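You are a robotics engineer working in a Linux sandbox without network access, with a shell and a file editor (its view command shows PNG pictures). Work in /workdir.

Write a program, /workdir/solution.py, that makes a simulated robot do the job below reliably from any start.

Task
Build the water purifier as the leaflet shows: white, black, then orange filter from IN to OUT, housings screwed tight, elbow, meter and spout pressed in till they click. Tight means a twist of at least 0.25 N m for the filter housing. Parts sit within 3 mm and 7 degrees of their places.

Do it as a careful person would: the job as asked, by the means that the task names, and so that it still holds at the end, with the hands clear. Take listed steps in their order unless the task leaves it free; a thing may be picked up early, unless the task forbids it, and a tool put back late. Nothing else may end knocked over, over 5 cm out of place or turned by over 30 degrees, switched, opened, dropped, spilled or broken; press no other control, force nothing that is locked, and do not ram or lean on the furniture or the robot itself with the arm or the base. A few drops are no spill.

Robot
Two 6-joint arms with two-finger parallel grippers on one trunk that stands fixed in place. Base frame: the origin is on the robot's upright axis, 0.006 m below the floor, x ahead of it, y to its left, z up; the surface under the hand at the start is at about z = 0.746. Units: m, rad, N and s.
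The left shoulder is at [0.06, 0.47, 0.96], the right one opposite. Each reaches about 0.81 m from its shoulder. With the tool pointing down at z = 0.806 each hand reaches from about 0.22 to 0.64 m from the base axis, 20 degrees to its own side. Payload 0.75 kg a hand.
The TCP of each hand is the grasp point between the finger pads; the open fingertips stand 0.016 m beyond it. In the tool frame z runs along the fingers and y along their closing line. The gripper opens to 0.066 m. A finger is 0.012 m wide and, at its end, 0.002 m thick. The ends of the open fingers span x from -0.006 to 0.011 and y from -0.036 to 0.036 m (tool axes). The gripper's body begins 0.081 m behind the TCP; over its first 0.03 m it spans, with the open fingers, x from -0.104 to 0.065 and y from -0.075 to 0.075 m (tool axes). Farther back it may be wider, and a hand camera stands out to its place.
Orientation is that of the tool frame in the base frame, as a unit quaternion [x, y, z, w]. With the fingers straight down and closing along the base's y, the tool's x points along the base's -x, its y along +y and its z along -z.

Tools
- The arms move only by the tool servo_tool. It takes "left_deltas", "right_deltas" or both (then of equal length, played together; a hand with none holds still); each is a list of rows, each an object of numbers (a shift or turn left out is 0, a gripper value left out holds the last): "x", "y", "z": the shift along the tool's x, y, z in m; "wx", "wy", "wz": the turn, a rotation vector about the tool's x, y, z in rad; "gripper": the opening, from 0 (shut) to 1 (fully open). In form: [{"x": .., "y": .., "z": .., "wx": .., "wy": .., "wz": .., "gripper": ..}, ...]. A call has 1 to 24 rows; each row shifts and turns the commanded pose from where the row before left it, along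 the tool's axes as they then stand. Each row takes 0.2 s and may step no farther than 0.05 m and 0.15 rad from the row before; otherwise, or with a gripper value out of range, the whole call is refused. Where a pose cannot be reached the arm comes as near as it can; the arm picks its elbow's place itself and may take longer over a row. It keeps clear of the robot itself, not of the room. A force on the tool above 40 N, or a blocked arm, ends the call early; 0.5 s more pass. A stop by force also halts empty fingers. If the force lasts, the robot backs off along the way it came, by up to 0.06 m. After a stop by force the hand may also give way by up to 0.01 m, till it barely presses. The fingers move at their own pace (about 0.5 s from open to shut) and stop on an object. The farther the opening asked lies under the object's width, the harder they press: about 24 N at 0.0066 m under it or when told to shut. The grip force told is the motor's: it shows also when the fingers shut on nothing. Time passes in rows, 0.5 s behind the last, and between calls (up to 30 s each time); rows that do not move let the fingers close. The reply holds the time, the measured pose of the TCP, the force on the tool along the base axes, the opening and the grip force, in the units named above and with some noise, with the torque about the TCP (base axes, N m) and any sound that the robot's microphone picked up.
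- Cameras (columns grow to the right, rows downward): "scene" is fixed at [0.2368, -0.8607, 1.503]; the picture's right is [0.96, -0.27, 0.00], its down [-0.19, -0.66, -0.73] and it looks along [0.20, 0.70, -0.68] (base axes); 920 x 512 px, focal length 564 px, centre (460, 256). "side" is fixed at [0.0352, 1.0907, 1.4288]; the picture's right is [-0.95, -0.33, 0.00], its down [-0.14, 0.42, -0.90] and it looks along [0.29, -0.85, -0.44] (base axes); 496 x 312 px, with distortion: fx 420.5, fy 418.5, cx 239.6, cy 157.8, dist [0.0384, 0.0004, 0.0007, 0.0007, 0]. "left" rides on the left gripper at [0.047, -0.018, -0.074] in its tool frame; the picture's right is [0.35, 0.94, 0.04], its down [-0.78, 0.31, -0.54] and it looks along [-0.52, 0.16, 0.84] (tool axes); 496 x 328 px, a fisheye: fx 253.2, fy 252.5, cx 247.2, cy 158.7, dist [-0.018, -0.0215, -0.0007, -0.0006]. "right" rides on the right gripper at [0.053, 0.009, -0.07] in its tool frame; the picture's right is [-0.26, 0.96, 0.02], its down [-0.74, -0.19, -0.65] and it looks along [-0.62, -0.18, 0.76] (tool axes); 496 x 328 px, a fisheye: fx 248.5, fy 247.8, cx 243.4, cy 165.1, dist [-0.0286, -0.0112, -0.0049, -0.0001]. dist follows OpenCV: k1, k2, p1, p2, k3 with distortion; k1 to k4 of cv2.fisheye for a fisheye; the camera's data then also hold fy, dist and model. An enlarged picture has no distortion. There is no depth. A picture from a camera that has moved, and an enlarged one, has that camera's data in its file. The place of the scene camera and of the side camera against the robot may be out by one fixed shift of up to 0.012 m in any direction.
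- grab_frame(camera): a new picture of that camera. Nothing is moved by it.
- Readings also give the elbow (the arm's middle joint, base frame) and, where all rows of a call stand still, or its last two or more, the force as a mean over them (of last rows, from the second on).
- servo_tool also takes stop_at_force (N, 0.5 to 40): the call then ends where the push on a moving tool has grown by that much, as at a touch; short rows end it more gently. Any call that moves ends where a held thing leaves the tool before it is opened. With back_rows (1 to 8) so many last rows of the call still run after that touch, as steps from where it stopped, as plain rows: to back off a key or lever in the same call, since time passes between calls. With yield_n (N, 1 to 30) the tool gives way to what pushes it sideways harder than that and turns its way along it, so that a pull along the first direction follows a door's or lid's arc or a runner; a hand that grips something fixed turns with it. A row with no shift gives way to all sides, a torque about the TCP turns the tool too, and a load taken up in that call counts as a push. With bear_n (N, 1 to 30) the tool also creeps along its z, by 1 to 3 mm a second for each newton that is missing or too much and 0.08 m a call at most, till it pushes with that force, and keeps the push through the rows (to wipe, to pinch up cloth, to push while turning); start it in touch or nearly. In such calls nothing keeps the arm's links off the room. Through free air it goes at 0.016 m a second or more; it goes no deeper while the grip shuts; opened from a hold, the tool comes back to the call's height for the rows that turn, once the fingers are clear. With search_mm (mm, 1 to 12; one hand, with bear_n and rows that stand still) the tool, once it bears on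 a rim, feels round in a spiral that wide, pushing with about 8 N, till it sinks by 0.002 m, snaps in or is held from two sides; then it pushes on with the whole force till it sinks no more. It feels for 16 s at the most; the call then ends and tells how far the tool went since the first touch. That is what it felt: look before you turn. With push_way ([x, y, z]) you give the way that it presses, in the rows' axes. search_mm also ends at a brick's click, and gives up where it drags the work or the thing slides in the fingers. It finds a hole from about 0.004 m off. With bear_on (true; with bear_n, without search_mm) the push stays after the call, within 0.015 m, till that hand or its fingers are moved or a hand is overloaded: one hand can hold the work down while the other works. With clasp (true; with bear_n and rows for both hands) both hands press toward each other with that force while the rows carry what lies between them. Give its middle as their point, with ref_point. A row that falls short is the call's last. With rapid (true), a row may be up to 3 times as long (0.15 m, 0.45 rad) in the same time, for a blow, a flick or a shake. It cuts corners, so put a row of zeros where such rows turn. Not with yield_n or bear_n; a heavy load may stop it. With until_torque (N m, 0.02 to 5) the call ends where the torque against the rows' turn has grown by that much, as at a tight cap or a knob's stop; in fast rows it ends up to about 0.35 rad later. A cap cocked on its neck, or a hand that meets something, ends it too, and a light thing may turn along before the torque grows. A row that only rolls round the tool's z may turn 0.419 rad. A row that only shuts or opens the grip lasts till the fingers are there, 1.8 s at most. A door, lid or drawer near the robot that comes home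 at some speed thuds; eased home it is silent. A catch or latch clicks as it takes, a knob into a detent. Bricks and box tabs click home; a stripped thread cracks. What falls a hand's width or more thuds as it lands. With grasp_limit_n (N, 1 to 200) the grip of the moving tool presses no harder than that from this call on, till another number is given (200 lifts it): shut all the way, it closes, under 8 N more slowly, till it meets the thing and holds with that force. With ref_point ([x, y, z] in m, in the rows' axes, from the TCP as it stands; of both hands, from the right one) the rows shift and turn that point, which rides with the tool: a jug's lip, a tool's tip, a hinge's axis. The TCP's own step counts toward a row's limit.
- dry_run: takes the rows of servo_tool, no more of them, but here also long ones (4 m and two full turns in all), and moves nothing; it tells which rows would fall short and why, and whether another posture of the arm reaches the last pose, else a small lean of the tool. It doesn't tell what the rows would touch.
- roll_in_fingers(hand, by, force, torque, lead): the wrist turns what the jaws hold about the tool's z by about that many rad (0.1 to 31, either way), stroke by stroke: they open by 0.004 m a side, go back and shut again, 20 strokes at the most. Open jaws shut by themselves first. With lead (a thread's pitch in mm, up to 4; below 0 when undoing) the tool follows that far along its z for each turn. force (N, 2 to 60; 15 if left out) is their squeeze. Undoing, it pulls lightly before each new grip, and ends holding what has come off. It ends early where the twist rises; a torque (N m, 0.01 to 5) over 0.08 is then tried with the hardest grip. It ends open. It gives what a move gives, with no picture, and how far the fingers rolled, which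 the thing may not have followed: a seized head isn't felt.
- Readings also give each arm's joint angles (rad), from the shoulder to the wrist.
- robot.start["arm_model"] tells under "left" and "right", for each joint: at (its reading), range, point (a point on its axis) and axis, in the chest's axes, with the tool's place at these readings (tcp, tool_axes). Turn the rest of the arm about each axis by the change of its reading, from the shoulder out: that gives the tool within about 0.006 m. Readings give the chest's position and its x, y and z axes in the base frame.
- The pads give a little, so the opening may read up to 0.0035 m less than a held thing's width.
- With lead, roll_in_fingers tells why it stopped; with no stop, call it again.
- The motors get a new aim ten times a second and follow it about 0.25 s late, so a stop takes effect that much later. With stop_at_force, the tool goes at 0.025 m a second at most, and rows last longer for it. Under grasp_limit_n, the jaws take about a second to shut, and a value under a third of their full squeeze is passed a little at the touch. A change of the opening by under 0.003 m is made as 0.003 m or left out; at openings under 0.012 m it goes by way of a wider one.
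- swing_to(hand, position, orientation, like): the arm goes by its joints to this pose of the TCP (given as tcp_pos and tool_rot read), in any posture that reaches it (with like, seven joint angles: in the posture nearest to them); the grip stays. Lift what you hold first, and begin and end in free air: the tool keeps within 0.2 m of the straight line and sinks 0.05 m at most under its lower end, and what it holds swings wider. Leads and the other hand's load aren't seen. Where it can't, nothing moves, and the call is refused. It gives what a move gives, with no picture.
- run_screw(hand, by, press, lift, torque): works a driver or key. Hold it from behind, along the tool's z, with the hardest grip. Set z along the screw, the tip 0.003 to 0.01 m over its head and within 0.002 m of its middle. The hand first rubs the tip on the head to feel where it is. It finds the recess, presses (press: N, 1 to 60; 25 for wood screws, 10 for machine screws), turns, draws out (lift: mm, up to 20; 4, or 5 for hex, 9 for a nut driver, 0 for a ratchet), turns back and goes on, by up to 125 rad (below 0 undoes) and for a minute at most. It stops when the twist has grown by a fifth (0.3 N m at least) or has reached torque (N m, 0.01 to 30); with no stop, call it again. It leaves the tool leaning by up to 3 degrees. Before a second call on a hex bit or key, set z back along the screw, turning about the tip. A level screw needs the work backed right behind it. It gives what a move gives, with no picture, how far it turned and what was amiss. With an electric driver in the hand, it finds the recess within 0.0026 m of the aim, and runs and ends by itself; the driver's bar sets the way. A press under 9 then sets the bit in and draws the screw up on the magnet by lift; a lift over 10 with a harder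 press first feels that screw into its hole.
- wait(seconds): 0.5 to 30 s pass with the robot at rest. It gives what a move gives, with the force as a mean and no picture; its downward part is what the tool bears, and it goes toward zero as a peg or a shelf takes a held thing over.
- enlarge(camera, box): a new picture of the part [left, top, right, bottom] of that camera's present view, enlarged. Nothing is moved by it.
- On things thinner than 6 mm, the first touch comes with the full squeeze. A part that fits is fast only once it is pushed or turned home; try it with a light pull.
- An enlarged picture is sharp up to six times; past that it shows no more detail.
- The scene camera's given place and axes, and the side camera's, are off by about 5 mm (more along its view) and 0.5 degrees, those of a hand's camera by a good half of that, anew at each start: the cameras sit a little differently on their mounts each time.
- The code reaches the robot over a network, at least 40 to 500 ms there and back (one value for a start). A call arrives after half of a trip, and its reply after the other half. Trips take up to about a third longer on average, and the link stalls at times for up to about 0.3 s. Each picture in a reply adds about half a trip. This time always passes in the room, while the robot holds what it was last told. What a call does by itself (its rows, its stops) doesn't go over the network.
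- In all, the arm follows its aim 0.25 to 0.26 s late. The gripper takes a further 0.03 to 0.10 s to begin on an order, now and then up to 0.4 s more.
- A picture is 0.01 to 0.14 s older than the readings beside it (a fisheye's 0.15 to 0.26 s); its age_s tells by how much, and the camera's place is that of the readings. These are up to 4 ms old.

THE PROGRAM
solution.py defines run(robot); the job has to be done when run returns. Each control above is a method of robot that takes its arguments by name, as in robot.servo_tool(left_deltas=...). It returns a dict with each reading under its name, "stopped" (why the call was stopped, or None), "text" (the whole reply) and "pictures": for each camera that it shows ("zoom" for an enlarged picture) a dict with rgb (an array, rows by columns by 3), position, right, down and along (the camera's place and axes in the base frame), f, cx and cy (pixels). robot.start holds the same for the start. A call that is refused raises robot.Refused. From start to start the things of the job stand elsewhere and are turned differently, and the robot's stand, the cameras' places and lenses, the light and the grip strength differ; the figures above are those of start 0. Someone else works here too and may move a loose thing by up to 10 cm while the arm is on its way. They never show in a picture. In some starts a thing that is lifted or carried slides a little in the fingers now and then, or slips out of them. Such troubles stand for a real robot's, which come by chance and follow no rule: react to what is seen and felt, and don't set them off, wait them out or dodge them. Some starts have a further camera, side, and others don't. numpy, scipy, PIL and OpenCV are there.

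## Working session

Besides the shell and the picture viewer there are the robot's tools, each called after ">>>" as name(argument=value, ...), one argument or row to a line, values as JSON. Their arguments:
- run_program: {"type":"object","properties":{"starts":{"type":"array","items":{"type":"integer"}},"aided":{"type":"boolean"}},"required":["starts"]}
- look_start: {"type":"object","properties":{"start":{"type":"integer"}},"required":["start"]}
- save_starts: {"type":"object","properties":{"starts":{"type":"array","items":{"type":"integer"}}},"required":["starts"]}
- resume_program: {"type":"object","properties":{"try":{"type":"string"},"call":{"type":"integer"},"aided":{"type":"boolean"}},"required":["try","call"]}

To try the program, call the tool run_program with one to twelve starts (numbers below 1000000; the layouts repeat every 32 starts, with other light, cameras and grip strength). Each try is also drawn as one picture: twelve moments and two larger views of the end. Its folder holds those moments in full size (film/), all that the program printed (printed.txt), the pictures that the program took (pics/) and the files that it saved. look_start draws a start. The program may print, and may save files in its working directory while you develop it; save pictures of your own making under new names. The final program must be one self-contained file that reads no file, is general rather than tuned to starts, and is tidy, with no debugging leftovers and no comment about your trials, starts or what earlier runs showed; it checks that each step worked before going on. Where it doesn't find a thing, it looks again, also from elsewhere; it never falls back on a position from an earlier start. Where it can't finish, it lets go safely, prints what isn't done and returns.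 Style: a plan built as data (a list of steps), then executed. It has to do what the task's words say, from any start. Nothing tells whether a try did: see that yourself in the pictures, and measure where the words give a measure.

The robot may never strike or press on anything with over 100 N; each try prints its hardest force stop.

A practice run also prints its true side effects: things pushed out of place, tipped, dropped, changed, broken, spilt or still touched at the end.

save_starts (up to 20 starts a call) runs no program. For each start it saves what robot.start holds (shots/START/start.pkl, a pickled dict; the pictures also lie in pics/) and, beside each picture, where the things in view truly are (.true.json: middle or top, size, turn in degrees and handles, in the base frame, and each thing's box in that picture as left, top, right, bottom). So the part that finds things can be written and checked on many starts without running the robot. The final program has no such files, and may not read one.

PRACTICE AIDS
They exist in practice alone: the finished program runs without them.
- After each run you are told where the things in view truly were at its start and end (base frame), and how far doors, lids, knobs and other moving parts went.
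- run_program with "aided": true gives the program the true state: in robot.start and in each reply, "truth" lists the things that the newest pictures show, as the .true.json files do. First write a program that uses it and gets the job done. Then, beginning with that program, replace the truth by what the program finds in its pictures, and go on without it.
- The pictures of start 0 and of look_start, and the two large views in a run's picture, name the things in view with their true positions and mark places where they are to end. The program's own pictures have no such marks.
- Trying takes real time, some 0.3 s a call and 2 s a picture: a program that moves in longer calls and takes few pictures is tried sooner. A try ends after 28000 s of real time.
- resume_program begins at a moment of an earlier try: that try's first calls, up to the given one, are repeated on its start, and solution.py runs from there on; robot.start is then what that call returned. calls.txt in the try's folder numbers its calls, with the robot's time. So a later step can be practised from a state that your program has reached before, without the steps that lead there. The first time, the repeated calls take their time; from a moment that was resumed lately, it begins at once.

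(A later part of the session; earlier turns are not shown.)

```bash
cd /workdir && cat src/d_view.py src/e_world.py
```

```text
# ---------------------------------------------------------------------------------------------------- pictures

CONTRASTS = np.array([[0.33, 0.34, 0.33], [1, -1, 0], [0.5, 0.5, -1]], np.float32).T
Sight = namedtuple("Sight", "points pixels normals weights colours spots spot_colours share")
Fit = namedtuple("Fit", "pose information pull edge_share colour_share seen_share extent")


def likeness(rgb, colour):
    """How well, from 0 to 1, the pixels match the colour, which is a row of the colour table."""
    logs = np.log(np.maximum(rgb, 0) + 12)
    bright = np.log(np.maximum(rgb @ CONTRASTS[:, 0], 0) + 12)
    off = (((logs[..., 0] - logs[..., 1] - colour[..., 0]) / colour[..., 2]) ** 2
           + ((logs[..., 2] - logs[..., 1] - colour[..., 1]) / colour[..., 3]) ** 2
           + (np.maximum(np.maximum(colour[..., 4] - bright, bright - colour[..., 5]), 0) / 0.25) ** 2)
    return 1 / (1 + off * off)


def sample(image, pixels, border=cv2.BORDER_CONSTANT, method=cv2.INTER_LINEAR):
    return cv2.remap(image, np.clip(pixels, -9, 9999).astype(np.float32), None, method, borderMode=border)


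def balanced(normals, weights):
    """Weights that sum to one and let no single direction of edges outweigh the others."""
    some = slice(None, None, 1 + len(weights) // 100)
    alike = np.square(np.square(np.square(normals @ normals[some].T))) @ weights[some] / weights[some].sum()
    weights = weights / (alike + 0.05)
    return weights / weights.sum()


def main_colours(sight):
    counts = np.bincount(sight.spot_colours, minlength=1)
    return np.flatnonzero(counts > 0.2 * counts.sum())


def picture_pose(picture):
    u, _, vt = np.linalg.svd(np.c_[picture["right"], picture["down"], picture["along"]])
    return pose(picture["position"], u @ vt)


class View:
    """A picture without distortion. Its poses and points are in the frame of its camera."""

    def __init__(self, picture, camera):
        self.camera = camera
        self.image = cv2.GaussianBlur(picture["rgb"].astype(np.float32), (0, 0), 0.7)
        self.size = np.array(self.image.shape[1::-1])
        self.focal = float(picture["f"])
        self.centre = np.array([picture["cx"], picture["cy"]]) - 0.5
        self.layers = {}

    def project(self, points):
        return points[..., :2] * (self.focal / np.maximum(points[..., 2:], MM)) + self.centre

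    def shows(self, points, border=4):
        pixels = self.project(points)
        return (points[..., 2] > 0.02) & (pixels > border).all(-1) & (pixels < self.size - 1 - border).all(-1)

    def layer(self, name, shrink):
        """The picture, its edge directions or its likeness to a colour, made smaller by that factor."""
        if (name, shrink) == ("image", 1):
            return self.image
        if (name, shrink) not in self.layers:
            while sum(layer.nbytes for layer in self.layers.values()) > 5e7:
                del self.layers[next(iter(self.layers))]
            if name == "image":
                layer = cv2.resize(self.image, None, fx=1 / shrink, fy=1 / shrink, interpolation=cv2.INTER_AREA)
            elif name == "edges":
                a = b = 0
                for contrast in CONTRASTS.T[::-1]:
                    mixed = self.layer("image", shrink) @ contrast
                    dx, dy = (cv2.Sobel(mixed, -1, *order, scale=0.25) for order in ((1, 0), (0, 1)))
                    a, b = a + dx * dx - dy * dy, b + 2 * dx * dy
                scale = 1 / (cv2.magnitude(a, b) + (0.09 * (mixed + 40)) ** 2)
                layer = cv2.GaussianBlur(cv2.merge([a * scale, b * scale]), (0, 0), 0.8)
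            else:
                layer = np.vstack([likeness(strip, COLOUR_TABLE[name])
                                   for strip in np.array_split(self.layer("image", shrink), 8)])
            self.layers[name, shrink] = layer
        return self.layers[name, shrink]

    def sight(self, shape, place, screens=()):
        """What shows of the shape at that place, behind the screens, which are pairs of a shape and its place."""
        eye = inverse(place)[:3, 3]
        local = np.vstack([shape.outline(eye), shape.spots[:, :3]])
        points, count = apply(place, local), len(shape.edges)
        facing = ~shape.hides(local, eye)
        seen = facing & self.shows(points)
        for screen, screen_place in screens:
            back = inverse(screen_place)
            seen[seen] = ~screen.hides(apply(back, points[seen]), back[:3, 3], MM)
        spots, points = points[count:][seen[count:]], points[:count]
        pixels = self.project(points)
        strides = self.project(points + shape.edges[:, 3:6] @ place[:3, :3].T * shape.edges[:, 7:8]) - pixels
        lengths = np.linalg.norm(strides, axis=1)
        normals, keep = unit(strides)[:, ::-1] * (-1, 1), seen[:count]
        return Sight(points[keep], pixels[keep], normals[keep], np.minimum(lengths[keep] / 4, 1),
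                     shape.edges[keep, 8].astype(int), spots, shape.spots[seen[count:], 3].astype(int),
                     keep.sum() / max(facing[:count].sum(), 1))

    def _read(self, name, shrink, points, shifts):
        x, y, z = (np.add.outer(a, b, dtype=np.float32) for a, b in zip(shifts.T, points.T))
        scale, centre = self.focal / shrink / np.maximum(z, MM), ((self.centre + 0.5) / shrink - 0.5).tolist()
        return cv2.remap(self.layer(name, shrink), (x * scale + centre[0]).astype(np.float32, copy=False),
                         (y * scale + centre[1]).astype(np.float32, copy=False), cv2.INTER_LINEAR)

    def colour_scores(self, sight, shifts, shrink=1):
        """How well the colours of the sight match the picture after each of the shifts."""
        shares = []
        for colour in main_colours(sight):
            spots = sight.spots[sight.spot_colours == colour]
            shares.append(self._read(colour, shrink, spots[::1 + len(spots) // 12], shifts).mean(1))
        return (np.mean(shares, axis=0) + np.min(shares, axis=0)) / 2 if shares else np.full(len(shifts), 0.7)

    def search(self, sight, shifts, step, least_colour=0.0):
        """How well the sight matches the picture after each of the shifts, which lie a step apart."""
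        scores = np.zeros(len(shifts))
        if len(sight.points) < 10:
            return scores
        shrink = 2.0 ** (max(0, round(2 * np.log2(step * self.focal / sight.points[:, 2].mean() / 1.5))) / 2)
        colours = self.colour_scores(sight, shifts, shrink)
        likely = np.flatnonzero(colours >= least_colour)
        if len(likely):
            some = slice(None, None, 1 + len(sight.points) // 120)
            (x, y), weights = sight.normals[some].T, balanced(sight.normals[some], sight.weights[some])
            edges = self._read("edges", shrink, sight.points[some], shifts[likely])
            match = np.maximum(edges[..., 0] * (x * x - y * y) + edges[..., 1] * (2 * x * y), -0.1)
            scores[likely] = match @ weights * (0.3 + 0.7 * colours[likely])
        return scores

    def match(self, sight, spread):
        """For each edge point, how far along its normal the best edge of the picture lies, and how clear that is."""
        steps = np.arange(-np.ceil(2 * spread) - 3, np.ceil(2 * spread) + 3.1, 0.5)
        lines = sight.pixels[:, None] + sight.normals[:, None] * steps[:, None]
        along = (sight.normals[:, ::-1] * (1, -1))[:, None]
        profiles = sum(sample(self.image, lines + k * along, cv2.BORDER_REPLICATE, cv2.INTER_CUBIC)
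                       for k in (-1, 0, 1)) / 3
        slope = np.linalg.norm((profiles[:, 4:] - profiles[:, :-4]) @ CONTRASTS, axis=2)
        before, here, after = slope[:, :-2], slope[:, 1:-1], slope[:, 2:]
        contrast = here / (profiles[:, 3:-3] @ CONTRASTS[:, 0] + 40)
        alike = likeness(profiles, COLOUR_TABLE[sight.colours][:, None])
        bounding = 0.35 + 0.4 * np.abs(alike[:, 6:] - alike[:, :-6]) + 0.25 * np.maximum(alike[:, 6:], alike[:, :-6])
        clear = ((here >= before) & (here > after) & (contrast > 0.03)) * contrast / (contrast + 0.1) * bounding
        best = (np.arange(len(clear)), (clear * np.exp(-0.5 * (steps[3:-3] / spread) ** 2)).argmax(1))
        bend = np.minimum(before[best] - 2 * here[best] + after[best], -1e-6)
        return steps[3:-3][best[1]] + np.clip(0.25 * (before[best] - after[best]) / bend, -0.5, 0.5), clear[best]

    def slopes(self, sight, pivot):
        """How each edge point moves along its normal with a twist about the pivot."""
        points = sight.points
        rates = np.c_[sight.normals, -(sight.normals * points[:, :2]).sum(1) / points[:, 2]]
        rates *= self.focal / points[:, 2:]
        return np.c_[rates, cross(points - pivot, rates)]

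    def fit(self, shape, place, expected, doubt, screens=(), reach=2 * MM):
        """Draws the shape from the place onto the edges within reach; the expected place and its doubt restrain it."""
        restraint = np.linalg.inv(doubt + np.diag(np.square([0.3 * MM] * 3 + [0.3 * DEG] * 3)))
        sight = self.sight(shape, place, screens)
        if len(sight.points) < 12:
            return None
        scale = self.focal / np.median(sight.points[:, 2])
        noise = np.hypot(0.4, 0.15 * MM * scale)
        for spread in np.geomspace(np.clip(reach * scale, 2.5, 12), 1.0 + noise / 2, 5):
            offsets, clear = self.match(sight, spread)
            slopes, twist, gone = self.slopes(sight, place[:3, 3]), np.zeros(6), twist_between(expected, place)
            for _ in range(3):
                weights = clear * sight.weights / (1 + ((offsets - slopes @ twist) / (0.6 * spread)) ** 2) ** 1.5
                weights *= 30 / max(weights.sum(), 8) / noise ** 2
                information = slopes.T @ (slopes * weights[:, None])
                twist = np.linalg.solve(information + restraint, slopes.T @ (weights * offsets) - restraint @ gone)
            offsets = offsets - slopes @ twist
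            share = balanced(sight.normals, sight.weights) @ ((clear > 0.1) & (np.abs(offsets) < 0.6 + noise))
            place = nudged(place, twist)
            sight = self.sight(shape, place, screens)
            if len(sight.points) < 12:
                return None
        spots = sample(self.image, self.project(sight.spots)[None])[0] if len(sight.spots) else np.zeros((0, 3))
        alike = likeness(spots, COLOUR_TABLE[sight.spot_colours])
        colours = [alike[sight.spot_colours == colour].mean() for colour in main_colours(sight)]
        return Fit(place, information, slopes.T @ (weights * offsets), share, min(colours, default=0.7), sight.share,
                   2 * norm(sight.pixels.std(0)) / scale)

    def find(self, shape, expected, doubt, screens=()):
        """The best fit of the shape within the doubt of the expected place, if any."""
        sight = self.sight(shape, expected, screens)
        if len(sight.points) < 12:
            return None
        middle = sight.points.mean(0)
        scale = self.focal / middle[2]
        extent = norm(sight.pixels.std(0)) / scale
        slopes = self.slopes(sight, middle) / scale
        moves = slopes.T @ slopes / len(slopes)
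        bends = moves[3:, 3:] - moves[3:, :2] @ np.linalg.solve(moves[:2, :2] + 1e-4 * np.eye(2), moves[:2, 3:])
        root = np.linalg.cholesky(doubt[3:, 3:] + 1e-10 * np.eye(3))
        strengths, ways = np.linalg.eigh(root.T @ bends @ root)
        blur, widest = np.sqrt(np.maximum(strengths[1:], 0)) * 2
        blur = max(blur, 2 / scale, widest / 5)
        swing = doubt[:, 3:] @ np.linalg.solve(root.T, ways[:, 2])
        turns = int(1.3 * widest / blur)
        narrow = doubt - np.outer(swing, swing) * (1 - 1 / (1 + 2 * turns) ** 2)
        arm = lever(middle - expected[:3, 3])[:3]
        shifts, odds, step = shift_grid(arm @ narrow @ arm.T, middle, extent, max(1.5 / scale, 0.4 * MM, blur / 2))
        guesses, scores = [], []
        for sigmas in np.arange(-turns, turns + 1) * 2 * blur / max(widest, 1e-9):
            place = nudged(expected, swing * sigmas)
            found = self.search(self.sight(shape, place, screens) if sigmas else sight, shifts, step)
            found *= 1 - 0.02 * (odds + sigmas ** 2)
            for i in peaks(shifts, found, 3 * step + blur, 2, 0):
                guesses.append(shifted(place, shifts[i]))
                scores.append(found[i])
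        fits = [self.fit(shape, guesses[i], expected, doubt, screens, step + blur)
                for i in np.argsort(scores)[::-1][:3] if scores[i] > 0.8 * max(scores)]
        return max(filter(None, fits), key=quality, default=None)


def shift_grid(covariance, middle, extent, finest):
    """Shifts that fill the doubt of a thing's place in the camera, their squared sigmas, and their step."""
    squash = np.diag([1, 1, extent / norm(middle)]) @ turn_onto(Z, unit(middle)).T
    variances, ways = np.linalg.eigh(squash @ covariance @ squash.T)
    widths = 3 * np.sqrt(np.maximum(variances, 1e-12))
    step = max(finest, np.sqrt(widths[1] * widths[2]) / 20, np.prod(widths) ** (1 / 3) / 7)
    lines = [np.arange(-count, count + 1) * step for count in np.round(widths / step).astype(int)]
    cells = np.stack(np.meshgrid(*lines), -1).reshape(-1, 3)
    odds = np.sum((3 * cells / (widths + step)) ** 2, axis=1)
    return cells[odds <= 9] @ ways.T @ np.linalg.inv(squash).T, odds[odds <= 9], step


def quality(fit):
    return fit.edge_share * (0.5 + 0.5 * fit.colour_share)


def peaks(places, scores, apart, count, least):
    """The indices of the best scores whose places lie apart."""
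    scores, best = np.array(scores, float), []
    while len(best) < count and len(scores) and scores.max() >= least:
        best.append(scores.argmax())
        scores[np.linalg.norm(places - places[best[-1]], axis=1) < apart] = -np.inf
    return best

# -------------------------------------------------------------------------------------------------- kinematics

SHOULDERS = {"left": np.array([0.06, 0.47, 0.96]), "right": np.array([0.06, -0.47, 0.96])}
UPPER_ARM, CRANK, FOREARM, HAND_LENGTH = np.hypot(0.06, 0.3), np.arctan2(0.06, 0.3), 0.3, 0.1997
LOWEST = np.array([-2.9, -1.7, CRANK + 0.16, -2.2, 0.22, -2.95])
HIGHEST = np.array([2.9, 1.17, 2.95, 2.2, 2.12, 2.95])


def spin(axis, angles):
    """Rotation matrices about the y axis (1) or the z axis (2)."""
    matrices = np.zeros(np.shape(angles) + (3, 3))
    i, j = (axis + 1) % 3, (axis + 2) % 3
    matrices[..., axis, axis] = 1
    matrices[..., i, i] = matrices[..., j, j] = np.cos(angles)
    matrices[..., j, i] = np.sin(angles)
    matrices[..., i, j] = -np.sin(angles)
    return matrices


def frames(positions, rotations):
    shape = np.broadcast_shapes(positions.shape[:-1], rotations.shape[:-2])
    result = np.zeros(shape + (4, 4))
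    result[..., :3, :3], result[..., :3, 3], result[..., 3, 3] = rotations, positions, 1
    return result


def links(side, q):
    """The tool's frame, the six joint axes and a point on each, for one posture or many."""
    waist = spin(2, q[..., 0])
    forearm = waist @ spin(1, q[..., 1] + q[..., 2])
    rolled = forearm @ spin(2, q[..., 3])
    tool = rolled @ spin(1, q[..., 4]) @ spin(2, q[..., 5])
    shoulder = SHOULDERS[side] + np.zeros(q.shape[:-1] + (3,))
    elbow = shoulder + UPPER_ARM * (waist @ spin(1, q[..., 1] + CRANK))[..., 2]
    wrist = elbow + FOREARM * forearm[..., 2]
    axes = np.stack([waist[..., 2], waist[..., 1], waist[..., 1], forearm[..., 2], rolled[..., 1], tool[..., 2]], -2)
    points = np.stack([shoulder, shoulder, elbow, wrist, wrist, wrist], -2)
    return frames(wrist + HAND_LENGTH * tool[..., 2], tool), axes, points


def tool_at(side, q):
    return links(side, q)[0]


def joint_rates(side, q):
    """The twist of the tool for a turn of each joint."""
    tool, axes, points = links(side, q)
    return np.c_[cross(axes, tool[:3, 3] - points), axes].T


def posture(side, tool):
    """The joint angles for one frame of the tool or many; beyond its reach the arm stands straight."""
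    wrist = tool[..., :3, 3] - HAND_LENGTH * tool[..., :3, 2] - SHOULDERS[side]
    out, up = np.hypot(wrist[..., 0], wrist[..., 1]), wrist[..., 2]
    bend = np.arccos(np.clip((out ** 2 + up ** 2 - UPPER_ARM ** 2 - FOREARM ** 2) / (2 * UPPER_ARM * FOREARM), -1, 1))
    lean = np.arctan2(out, up) - np.arctan2(FOREARM * np.sin(bend), UPPER_ARM + FOREARM * np.cos(bend))
    waist = np.arctan2(wrist[..., 1], wrist[..., 0])
    rest = spin(1, -lean - bend) @ spin(2, -waist) @ tool[..., :3, :3]
    return np.stack([waist, lean - CRANK, bend + CRANK, np.arctan2(rest[..., 1, 2], rest[..., 0, 2]),
                     np.arccos(np.clip(rest[..., 2, 2], -1, 1)), np.arctan2(rest[..., 2, 1], -rest[..., 2, 0])], -1)


# ------------------------------------------------------------------------------------- the estimate of the world

def spreads(shift, angle):
    """A covariance of a twist, from the spread of its shift (mm) and of its turn (degrees), alike or by axis."""
    return np.diag(np.square(np.r_[np.ones(3) * shift * MM, np.ones(3) * angle * DEG]))


def both(rotation):
    return np.kron(np.eye(2), rotation)


class Estimate:
    """A Kalman filter over a tree of frames. Each has six errors: a twist in the axes of its parent."""

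    def __init__(self):
        self.frames = []
        self.covariance = np.zeros((0, 0))

    def add(self, frame, doubt):
        self.frames.append(frame)
        self.covariance = np.pad(self.covariance, (0, 6))
        self.covariance[-6:, -6:] = doubt
        return slice(len(self.covariance) - 6, len(self.covariance))

    def relation(self, frame, base):
        """The frame's pose in the base, and how its twist there follows from the errors."""
        (place, rates), (origin, base_rates) = frame.locate(), base.locate()
        rates = both(origin[:3, :3].T) @ (rates - lever(place[:3, 3] - origin[:3, 3]) @ base_rates)
        return inverse(origin) @ place, rates

    def doubt(self, frame, base):
        place, rates = self.relation(frame, base)
        return place, rates @ self.covariance @ rates.T

    def update(self, measure, noise, gate=np.inf):
        """Takes in a measurement; measure() gives how far the estimate is off it, and the rates of that."""
        miss, rates = measure()
        if miss @ np.linalg.solve(rates @ self.covariance @ rates.T + noise, miss) > gate:
            return False
        moved = np.zeros(len(self.covariance))
        for again in (True, False):
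            gain = np.linalg.solve(rates @ self.covariance @ rates.T + noise, rates @ self.covariance).T
            step = gain @ (miss + rates @ moved) - moved
            for frame in self.frames:
                if step[frame.index].any():
                    frame.correct(step[frame.index])
            moved += step
            if again:
                miss, rates = measure()
        self.covariance -= gain @ (rates @ self.covariance)
        self.covariance = (self.covariance + self.covariance.T) / 2
        return True

    def take_fit(self, frame, camera, fit, gate):
        """Takes in what a fit tells of the frame's pose in the camera."""
        strengths, ways = np.linalg.eigh(fit.information)
        known = strengths > 1
        rows = (ways[:, known] * np.sqrt(strengths[known])).T
        pull = ways[:, known].T @ fit.pull / np.sqrt(strengths[known])
        depth = np.r_[fit.pose[:3, 3] * (0.002 + 0.2 * MM / fit.extent), np.zeros(3)]
        floor = spreads(0.12, 0.12) + np.outer(depth, depth)

        def measure():
            place, rates = self.relation(frame, camera)
            return rows @ twist_between(place, fit.pose) + pull, rows @ rates

        return self.update(measure, 9 * np.eye(len(rows)) + rows @ floor @ rows.T, gate)


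class Frame:
    """A frame that rides on its parent, or stands in the base frame."""

    def __init__(self, estimate, parent, local, doubt):
        self.estimate, self.parent, self.local = estimate, parent, local
        self.index = estimate.add(self, doubt)

    @property
    def pose(self):
        return self.parent.pose @ self.local if self.parent else self.local

    def locate(self):
        """The pose, and how its twist follows from the errors."""
        origin, rates = self.parent.locate() if self.parent else (pose(), np.zeros((6, len(self.estimate.covariance))))
        place = origin @ self.local
        rates = lever(place[:3, 3] - origin[:3, 3]) @ rates
        rates[:, self.index] += both(origin[:3, :3])
        return place, rates

    def correct(self, error):
        self.local = nudged(self.local, error)

    def loosen(self, doubt):
        self.estimate.covariance[self.index, self.index] += doubt

    def fade(self, kept):
        self.estimate.covariance[self.index] *= kept
        self.estimate.covariance[:, self.index] *= kept

    def set(self, parent, local, doubt):
        """Forgets what was known and takes this place on the parent."""
        self.parent, self.local = parent, local
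        self.fade(0)
        self.loosen(doubt)

    def hand_over(self, parent):
        """Rides on another parent from here on, without moving."""
        self.local, rates = self.estimate.relation(self, parent)
        self.parent, covariance = parent, self.estimate.covariance
        covariance[self.index] = rates @ covariance
        covariance[:, self.index] = covariance @ rates.T


class Joints:
    """An arm's chain of joints, whose true angles differ from their readings by unknown offsets."""

    def __init__(self, estimate, side):
        self.estimate, self.side = estimate, side
        self.read, self.offsets = np.zeros(6), np.zeros(6)
        self.index = estimate.add(self, np.diag(np.square(np.array([1.2, 1.2, 1.5, 3, 3, 3]) * DEG)))

    @property
    def angles(self):
        return self.read + self.offsets

    @property
    def pose(self):
        return tool_at(self.side, self.angles)

    def locate(self):
        rates = np.zeros((6, len(self.estimate.covariance)))
        rates[:, self.index] = joint_rates(self.side, self.angles)
        return self.pose, rates

    def correct(self, error):
        self.offsets = self.offsets + error
```

```bash
cd /workdir && cat src/f_arm.py src/h_plan.py src/i_move.py
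```

```text
# -------------------------------------------------------------------------------------------------------- arms

FULL_OPENING = 66 * MM
SLACK = spreads(0.4, 0.15)
FRICTION = np.array([2, 12.5, 8, 2.5, 4, 2.5]) * 1e-3
STIFFNESS = np.array([200.0, 285, 270, 75, 56, 9])
JITTER = spreads(0.6, 0.16)
ROW_KEYS = ("x", "y", "z", "wx", "wy", "wz")
# Balls that cover the gripper's body: x, y, z and radius in the tool's frame, in mm.
BODY = np.array([(x, y, -97, 18) for x in (-19, 19) for y in (-30, 0, 30)]
                + [(x, y, -96, 17) for x in (-10, 10) for y in (-60, 60)]
                + [(0, 0, -130, 32), (0, 0, -165, 32), (0, 0, -200, 38), (-42, 0, -122, 18)]
                + [(x, y, z, 17) for x, z in ((-66, -108), (-88, -98), (-78, -126), (-97, -114)) for y in (-9, 9)])


def sag(side, q):
    """By how much the motors' aims must lie off a posture to bear the arm's weight."""
    tool, axes, points = links(side, q)
    middle = tool[..., None, :3, 3] - 0.1 * tool[..., None, :3, 2]
    lags = (axes * cross(middle - points, Z)).sum(-1) * (0, 0.026, 0.024, 0.11, 0.06, 0)
    lags[..., 1] += 0.04 * (axes[..., 1, :] * cross(points[..., 2, :] - points[..., 1, :], Z)).sum(-1)
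    return lags


def finger_balls(opening):
    """Balls that cover both fingers: points near the tips, larger ones behind."""
    balls = []
    for back in (0, 4, 9, 15, 22, 31):
        near, far, thick = 8.45 + 0.2 * back, -1.55 - 0.365 * back, 1.4 + 0.45 * back
        balls += [(x, y, 16.3 - back, 0) for x, y in ((near, 0.1 * back), (far, 0.1 * back), (near, thick),
                                                      (far, 0.6 * thick), ((near + far) / 2, 0.1 * back))]
    balls += [(-11, 10, -25, 6), (10, 13, -25, 8), (-13, 13, -40, 8), (11, 17, -40, 10), (-9, 17, -62, 13),
              (9, 17, -62, 13)]
    balls = np.array(balls) * MM + (0, opening / 2, 0, 0)
    return np.vstack([balls, balls * (1, -1, 1, 1)])


def arm_shape(side, q):
    """The bulk of an arm without its fingers, in the base frame."""
    shape, (tool, _, points) = Shape(), links(side, q)
    shape.rod(points[1] / MM - 200 * Z, points[1] / MM, 60)
    for a, b in zip(points[1:4], [*points[2:4], apply(tool, -0.1 * Z)]):
        shape.rod(a / MM, b / MM, 36)
    for box in (((-30, 30), (-75, 75), (-112, -81)), ((-105, -30), (-24, 24), (-135, -88)),
                ((-20, 20), (-55, 55), (-81, -40)), ((20, 68), (-22, 22), (-95, -68))):
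        shape.hull(apply(tool, np.array(list(itertools.product(*box))) * MM) / MM)
    return shape


def step_size(a, b):
    """The size of the steps between frames, in rows at full pace."""
    cosine = ((a[..., :3, :3] * b[..., :3, :3]).sum((-1, -2)) - 1) / 2
    return np.maximum(np.linalg.norm(a[..., :3, 3] - b[..., :3, 3], axis=-1) / 0.048,
                      np.arccos(np.clip(cosine, -1, 1)) / 0.145)


class Drive:
    """Learns how far an arm's joints trail their aims, and aims so that they arrive."""

    def __init__(self, side, q):
        self.side = side
        self.command = tool_at(side, q + sag(side, q))
        self.bias, self.friction, self.way = np.zeros(6), FRICTION.copy(), np.zeros(6)
        self.covariance = np.diag(np.square(np.r_[np.full(6, 3e-3), 0.25 * FRICTION, np.zeros(6)]))
        self.lose_command(q)

    def lose_command(self, q):
        """The commanded pose is known only roughly, as at the start or after a stop."""
        self.command, self.way = tool_at(self.side, q + sag(self.side, q)), np.zeros(6)
        to_origin = lever(-self.command[:3, 3])
        self.covariance[12:, 12:] += to_origin @ spreads(6, 1) @ to_origin.T

    def rows(self, q, path, push):
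        """The rows that take the joints from q through the postures, with a downward push of the tool."""
        rows = []
        for before, goal in zip([q] + list(path), path):
            self.way = np.where(np.abs(goal - before) > 0.7e-3, np.sign(goal - before), self.way)
            aim = goal + sag(self.side, goal) + self.bias + self.friction * self.way
            target = tool_at(self.side, aim - joint_rates(self.side, goal)[2] * push / STIFFNESS)
            twist, count = twist_between(self.command, target), int(step_size(self.command, target)) + 1
            for _ in range(count):
                local = both(self.command[:3, :3].T) @ twist / count
                rows.append(dict(zip(ROW_KEYS, local.round(6).tolist())))
                self.command = nudged(self.command, twist / count)
        return rows

    def learn(self, before, q):
        """Takes in where the joints came to rest after a move, unless the tool is so high that it rests on something."""
        travel = min(0.03 + np.abs(q - before).sum(), 1)
        self.covariance[:6, :6] += np.diag(np.square(1e-3 * np.array([1, 3, 2.5, 2, 2, 1.5]))) * travel
        rates = joint_rates(self.side, q)
        miss = twist_between(tool_at(self.side, q + sag(self.side, q) + self.bias + self.friction * self.way),
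                             self.command)
        slopes = np.c_[rates, rates * self.way, -lever(self.command[:3, 3])]
        noise = JITTER + rates @ np.diag(np.square(self.friction * (1.12 - np.abs(self.way)))) @ rates.T
        spread = slopes @ self.covariance @ slopes.T + noise
        if -miss[2] > 2.5 * MM + 4 * np.sqrt(spread[2, 2]):
            return False
        gain = np.linalg.solve(spread, slopes @ self.covariance).T
        step = gain @ miss
        self.covariance -= gain @ slopes @ self.covariance
        self.bias += step[:6]
        self.friction = np.clip(self.friction + step[6:12], 0.3 * FRICTION, 2.5 * FRICTION)
        self.command = nudged(self.command, step[12:], np.zeros(3))
        return True


class Arm:
    """One arm. Its postures are the true joint angles, as far as they are known."""

    def __init__(self, estimate, side, start):
        self.side, self.load, self.opening, self.way_out = side, None, FULL_OPENING, None
        self.joints = Joints(estimate, side)
        self.wrist = Frame(estimate, self.joints, pose(), SLACK)
        self.hand = Frame(estimate, self.wrist, pose(), spreads(0.5, 0.2))
        tool = self.tool_in(start)
        self.joints.read = posture(side, tool)
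        self.mount = inverse(tool) @ picture_pose(start["pictures"][side])
        self.camera = Frame(estimate, self.wrist, self.mount, spreads(3.5, 0.4))
        self.drive = Drive(side, self.joints.read)
        lens = self.mount[:3, 3] - 0.009 * self.mount[:3, 2]
        self.body = np.vstack([BODY * MM, np.r_[lens, 0.016], np.r_[lens * (0.65, 1, 1.15), 0.012]])

    @property
    def q(self):
        return self.joints.angles

    def tool_in(self, reply):
        return pose(reply[f"{self.side}_tcp_pos"], Rotation.from_quat(reply[f"{self.side}_tool_rot"]).as_matrix())

    def read(self, tool):
        """Takes in a reading of the tool's pose; what was learnt of the arm's slack holds only nearby."""
        q = posture(self.side, tool)
        kept = np.exp(-np.abs(q - self.joints.read).sum() / 0.8)
        self.joints.read = q
        self.wrist.local = nudged(pose(), kept * twist_between(pose(), self.wrist.local))
        self.wrist.fade(kept)
        self.wrist.loosen((1 - kept ** 2) * SLACK)

    def posture(self, hand):
        return posture(self.side, hand @ inverse(self.wrist.local @ self.hand.local))

    def hand_at(self, q):
        return tool_at(self.side, q) @ self.wrist.local @ self.hand.local

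    def balls(self, q, opening, load=None):
        """The middles of balls that cover the forearm, the gripper and points of a load, and their radii."""
        tool, _, points = links(self.side, q)
        local = np.vstack([finger_balls(opening), self.body] + ([] if load is None else [np.c_[load, 0 * load[:, 0]]]))
        middles = local[:, :3] @ np.swapaxes(tool[..., :3, :3], -1, -2) + tool[..., None, :3, 3]
        shares = np.linspace(0.15, 1, 6)[:, None]
        forearm = points[..., None, 3, :] * (1 - shares) + points[..., None, 2, :] * shares
        return np.concatenate([middles, forearm], -2), np.r_[local[:, 3], np.full(len(shares), 0.036)]

    def screens(self, own_view):
        """The shapes with which the arm hides things, and their poses."""
        fingers = (fingers_shape(round(self.opening / MM)), self.hand.pose)
        return [fingers] if own_view else [fingers, (arm_shape(self.side, self.q), pose())]

# ---------------------------------------------------------------------------------------------------- planning

def strain(q):
    """How hard postures are on an arm: nothing well within its joints' ranges, endless beyond them."""
    room = np.minimum(q - LOWEST, HIGHEST - q)
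    return np.where(room.min(-1) < 0, np.inf, (ramp(-room / (0.3, 0.3, 0.55, 0.5, 0.35, 0.3), -1, 0) ** 2).sum(-1))


def gaps_to(shape, place, middles, radii):
    """How far the balls stay from the shape, if that is less than 4 cm."""
    local = apply(inverse(place), middles)
    near = np.linalg.norm(local - shape.bounds[0], axis=-1) - radii < shape.bounds[1] + 0.04
    gaps = np.full(near.shape, 0.04)
    gaps[near] = np.minimum(shape.distance(local[near]) - np.broadcast_to(radii, near.shape)[near], 0.04)
    return gaps


def clearances(cell, middles, radii, ignored=()):
    """How far the balls stay from the table and the things on it."""
    gaps = np.minimum(middles[..., 2] - cell.table.pose[2, 3] - radii, 0.04)
    for thing in cell.known:
        if thing not in ignored:
            gaps = np.minimum(gaps, gaps_to(thing.shape, thing.pose, middles, radii))
    return gaps


def raised(side, q, rise):
    tool = shifted(tool_at(side, q), rise * Z)
    return np.clip(posture(side, tool), np.minimum(LOWEST + (0, 0, 0.2, 0, 0, 0), q), np.maximum(HIGHEST, q))


def paced(side, corners, pace):
    """Postures a row apart along the corners, which start and end gently."""
    dense = np.vstack([np.linspace(a, b, 20, endpoint=False) for a, b in zip(corners, corners[1:])] + [corners[-1]])
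    tools = tool_at(side, dense)
    steps = np.maximum(step_size(tools[:-1], tools[1:]), np.abs(np.diff(dense, axis=0)).max(1) / 0.2)
    lengths = np.r_[0, np.cumsum(steps)]
    rows = np.arange(int(lengths[-1] / pace) + 3)
    speeds = np.minimum(np.minimum((rows + 1) / 2, (rows[::-1] + 0.5) / 2.5), 1)
    marks = np.cumsum(speeds) / speeds.sum() * lengths[-1]
    return np.stack([np.interp(marks, lengths, angles) for angles in dense.T], -1)


def straight(arm, hand):
    """The postures, if any, that take the hand to that frame while the foot of its load, or else itself, goes straight."""
    guide = arm.load.local if arm.load else pose()
    start, end = arm.hand.pose @ guide, hand @ guide
    twist, shares = twist_between(start, end), np.linspace(0, 1, int(step_size(start, end) / 0.3) + 2)
    path = arm.posture(np.array([nudged(start, twist * share) for share in shares]) @ inverse(guide))
    return path[1:] if np.abs(np.diff(path, axis=0)).max() < 0.6 else None


def route(cell, arm, goal):
    """The corners of a way to the goal posture that keeps the arm and its load clear of everything."""
    load = apply(arm.load.local, arm.load.shape.skin) if arm.load else None
    best, best_room = None, -0.012
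    for rises in sorted(itertools.product((0, 0.04, 0.09, 0.15, 0.22), repeat=2), key=sum):
        corners = [arm.q, raised(arm.side, arm.q, rises[0]), raised(arm.side, goal, rises[1]), goal]
        path = np.vstack([arm.q, paced(arm.side, corners, 0.4)])
        middles, radii = arm.balls(path, arm.opening, load)
        gaps = clearances(cell, middles, radii, [arm.load]).min(1)
        moves = np.linalg.norm(middles[:, None] - middles[[0, -1]], axis=-1).max(-1)
        wanted = np.minimum((gaps[[0, -1]] - 2 * MM + 0.12 * moves).min(1), 0.035)
        room = np.minimum(gaps - wanted, np.where(gaps < np.minimum(wanted, 3 * MM), -1, 1)).min()
        if room >= 0:
            return corners
        if room > best_room:
            best, best_room = corners, room
    if best is None:
        raise Trouble("no free way for the arm")
    return best


def parking(cell, arm):
    """A posture beside the table in which the arm hides little of it from the fixed cameras."""
    spots = np.stack(np.meshgrid(np.linspace(0.25, 0.8, 12), np.linspace(-0.65, 0.55, 25), TABLE_HEIGHT), -1)

    def hidden_share(q, name):
        eye = cell.cameras[name].pose[:3, 3]
        return arm_shape(arm.side, q).hides(spots.reshape(-1, 3), eye, 0.02).mean()

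    headings = spin(2, np.arange(60, 111, 10) * DEG * (1 if arm.side == "left" else -1))
    postures = posture(arm.side, frames(SHOULDERS[arm.side] + headings @ (0.25, 0, 0.14), headings @ turn(np.pi * Y)))
    costs = [0.01 * abs(q[0]) + sum(hidden_share(q, name) * (1 if name == "scene" else 0.4) for name in cell.fixed_cameras)
             for q in postures]
    return postures[np.argmin(costs)]


def viewpoints(cell, arm, point, count, height=0.19):
    """Postures, each as unlike the others as may be, from which the hand's camera faces the point."""
    random, outward = np.random.default_rng(1), yaw_of(point - SHOULDERS[arm.side])
    rotations = (spin(2, outward + random.uniform(-0.9, 0.9, 900)) @ spin(1, np.pi - random.uniform(-0.2, 0.9, 900))
                 @ spin(2, random.uniform(-np.pi, np.pi, 900)))
    lens = arm.camera.local
    ray = unit(lens[:3, 2] - 0.15 * lens[:3, 1])
    q = posture(arm.side, frames(point - rotations @ lens[:3, 3] - rotations @ ray * random.uniform(0.27, 0.42, (900, 1)),
                                 rotations))
    middles, radii = arm.balls(q, FULL_OPENING)
    fine = (strain(q) < 0.3) & ((middles[..., 2] - radii).min(1) > cell.table.pose[2, 3] + height)
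    q = q[fine][clearances(cell, middles[fine], radii).min(1) > 0.039]
    chosen = list(q[np.argsort(np.abs(q - arm.q).sum(1))[:1]])
    while 0 < len(chosen) < min(count, len(q)):
        unlike = np.linalg.norm((q[:, None] - chosen) * (1, 2, 1.5, 1.2, 1.2, 0.5), axis=2).min(1)
        chosen.append(q[unlike.argmax()])
    return sorted(chosen, key=lambda angles: angles[5])

# ------------------------------------------------------------------------------------------------------ moving

class Mover:
    """Moves the arms, one at a time."""

    def __init__(self, robot):
        self.robot, self.cell = robot, Cell(robot)
        self.parkings = {side: parking(self.cell, arm) for side, arm in self.cell.arms.items()}

    def servo(self, arm, rows, **options):
        """Plays the rows up to their end or a stop; gives the last reply."""
        for first in range(0, len(rows), 24):
            held_at = arm.opening
            reply = self.robot.servo_tool(**{f"{arm.side}_deltas": rows[first:first + 24]}, **options)
            self.cell.read(reply)
            if reply["stopped"]:
                arm.drive.lose_command(arm.joints.read)
            if arm.load:
                arm.load.clicked |= any(sound in str(reply.get("heard")) for sound in ("snap", "click"))
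                if arm.opening < 0.3 * held_at or "left the tool" in (reply["stopped"] or ""):
                    thing, arm.load, arm.way_out = arm.load, None, BACKING * Z
                    thing.lose()
                    raise Trouble(f"the {thing.name} slipped out of the fingers")
            if reply["stopped"]:
                break
        return reply

    def follow(self, arm, path, push=None, **options):
        """Takes the arm through the postures: in free air, or else in touch and pushing down that hard."""
        before = arm.joints.read
        path = np.clip(path, LOWEST - 0.08, HIGHEST + 0.08) - arm.joints.offsets
        reply = self.servo(arm, arm.drive.rows(before, path, push or 0) + [{}], **options)
        if push is None and (reply["stopped"] or not arm.drive.learn(before, arm.joints.read)):
            raise Trouble(f"something held the {arm.side} arm up")
        return reply

    def glide(self, arm, hand, push=None):
        path = straight(arm, hand)
        if path is None:
            raise Trouble(f"the {arm.side} arm cannot go straight there")
        return self.follow(arm, path, push)

    def set_opening(self, arm, opening):
        self.servo(arm, [{"gripper": float(np.clip(opening / FULL_OPENING, 0, 1))}])

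    def back_off(self, arm):
        """Takes the empty fingers away from what they were at."""
        if arm.way_out is not None and not arm.load:
            hand, arm.way_out = shifted(arm.hand.pose, arm.way_out), None
            self.glide(arm, hand, 0)

    def park(self, *arms):
        for arm in arms:
            if np.abs(arm.q - self.parkings[arm.side]).max() > 0.25:
                self.follow(arm, paced(arm.side, route(self.cell, arm, self.parkings[arm.side]), 0.9))

    def park_both(self):
        self.park(*self.cell.arms.values())

    def travel(self, arm, goal):
        self.park(*(other for other in self.cell.arms.values() if other is not arm))
        self.follow(arm, paced(arm.side, route(self.cell, arm, goal), 0.7 if arm.load else 0.9))


# ----------------------------------------------------------------------------------------------------- finding

class Finder(Mover):
    """Finds the things, and finds them again."""

    def survey(self):
        cell = self.cell
        self.park_both()
        for name in cell.fixed_cameras:
            if len(cell.known) < len(cell.things):
                cell.survey(name, cell.panorama(name))
        if not (cell.manifold.parent or self.locate(cell.manifold)):
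            raise Trouble("the manifold was not found")
        cell.watch(cell.manifold, cell.fixed_cameras)

    def calibrate(self, side):
        """Learns the errors of an arm and of its camera from views of the manifold and of the fingers."""
        cell, arm, good = self.cell, self.cell.arms[side], 0
        point = apply(cell.manifold.pose, np.array([-0.03, 0.04 if side == "left" else -0.04, 0]))
        for i, goal in enumerate(viewpoints(cell, arm, point, 7)):
            self.set_opening(arm, FULL_OPENING if i % 2 == 0 else 40 * MM)
            self.travel(arm, goal)
            view = cell.panorama(side)
            if i < 4:
                cell.see_fingers(view, arm)
            good += bool(cell.see(view, cell.manifold))
            if good > 3:
                cell.survey(side, view)
        if good < 4:
            raise Trouble(f"the {side} hand's camera did not see the manifold often enough")

    def hand_views(self, spot, count):
        """Views of a spot on the table from the nearer hand."""
        cell, spot = self.cell, np.r_[spot[:2], self.cell.table.pose[2, 3]]
        arm = cell.arms[min(HANDS, key=lambda side: norm(SHOULDERS[side] - spot))]
        for goal in viewpoints(cell, arm, spot, count):
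            self.set_opening(arm, FULL_OPENING)
            self.travel(arm, goal)
            yield arm.side, cell.panorama(arm.side)

    def views(self, last_seen):
        """Views that may show a missing thing, the likeliest first, each with the region to search."""
        if last_seen is not None:
            for name, view in self.hand_views(last_seen, 2):
                yield name, view, (last_seen, 0.14)
        self.park_both()
        for name in self.cell.fixed_cameras:
            yield name, self.cell.panorama(name), None
        for y, x in itertools.product((0.1, 0.4, -0.15, -0.5), (0.38, 0.68)):
            for name, view in self.hand_views((x, y), 1):
                yield name, view, (np.array([x, y]), 0.22)

    def locate(self, thing):
        """Looks for a thing whose place is unknown, in every way that it may have come to rest."""
        cell = self.cell
        for name, view, near in self.views(thing.last_seen):
            if thing.name == "spout" and cell.holder.parent:
                cell.search_holder(name, view, thing)
            if not thing.parent:
                cell.search(name, view, [thing], thing.kind.downs, near)
            if thing.parent:
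                return True
        return False

    def find_the_rest(self):
        """Looks from elsewhere for the parts that the first views did not show."""
        cell, views = self.cell, self.views(None)
        while cell.missing and (found := next(views, None)):
            cell.survey(*found[:2])
        cell.mark_ground()
```

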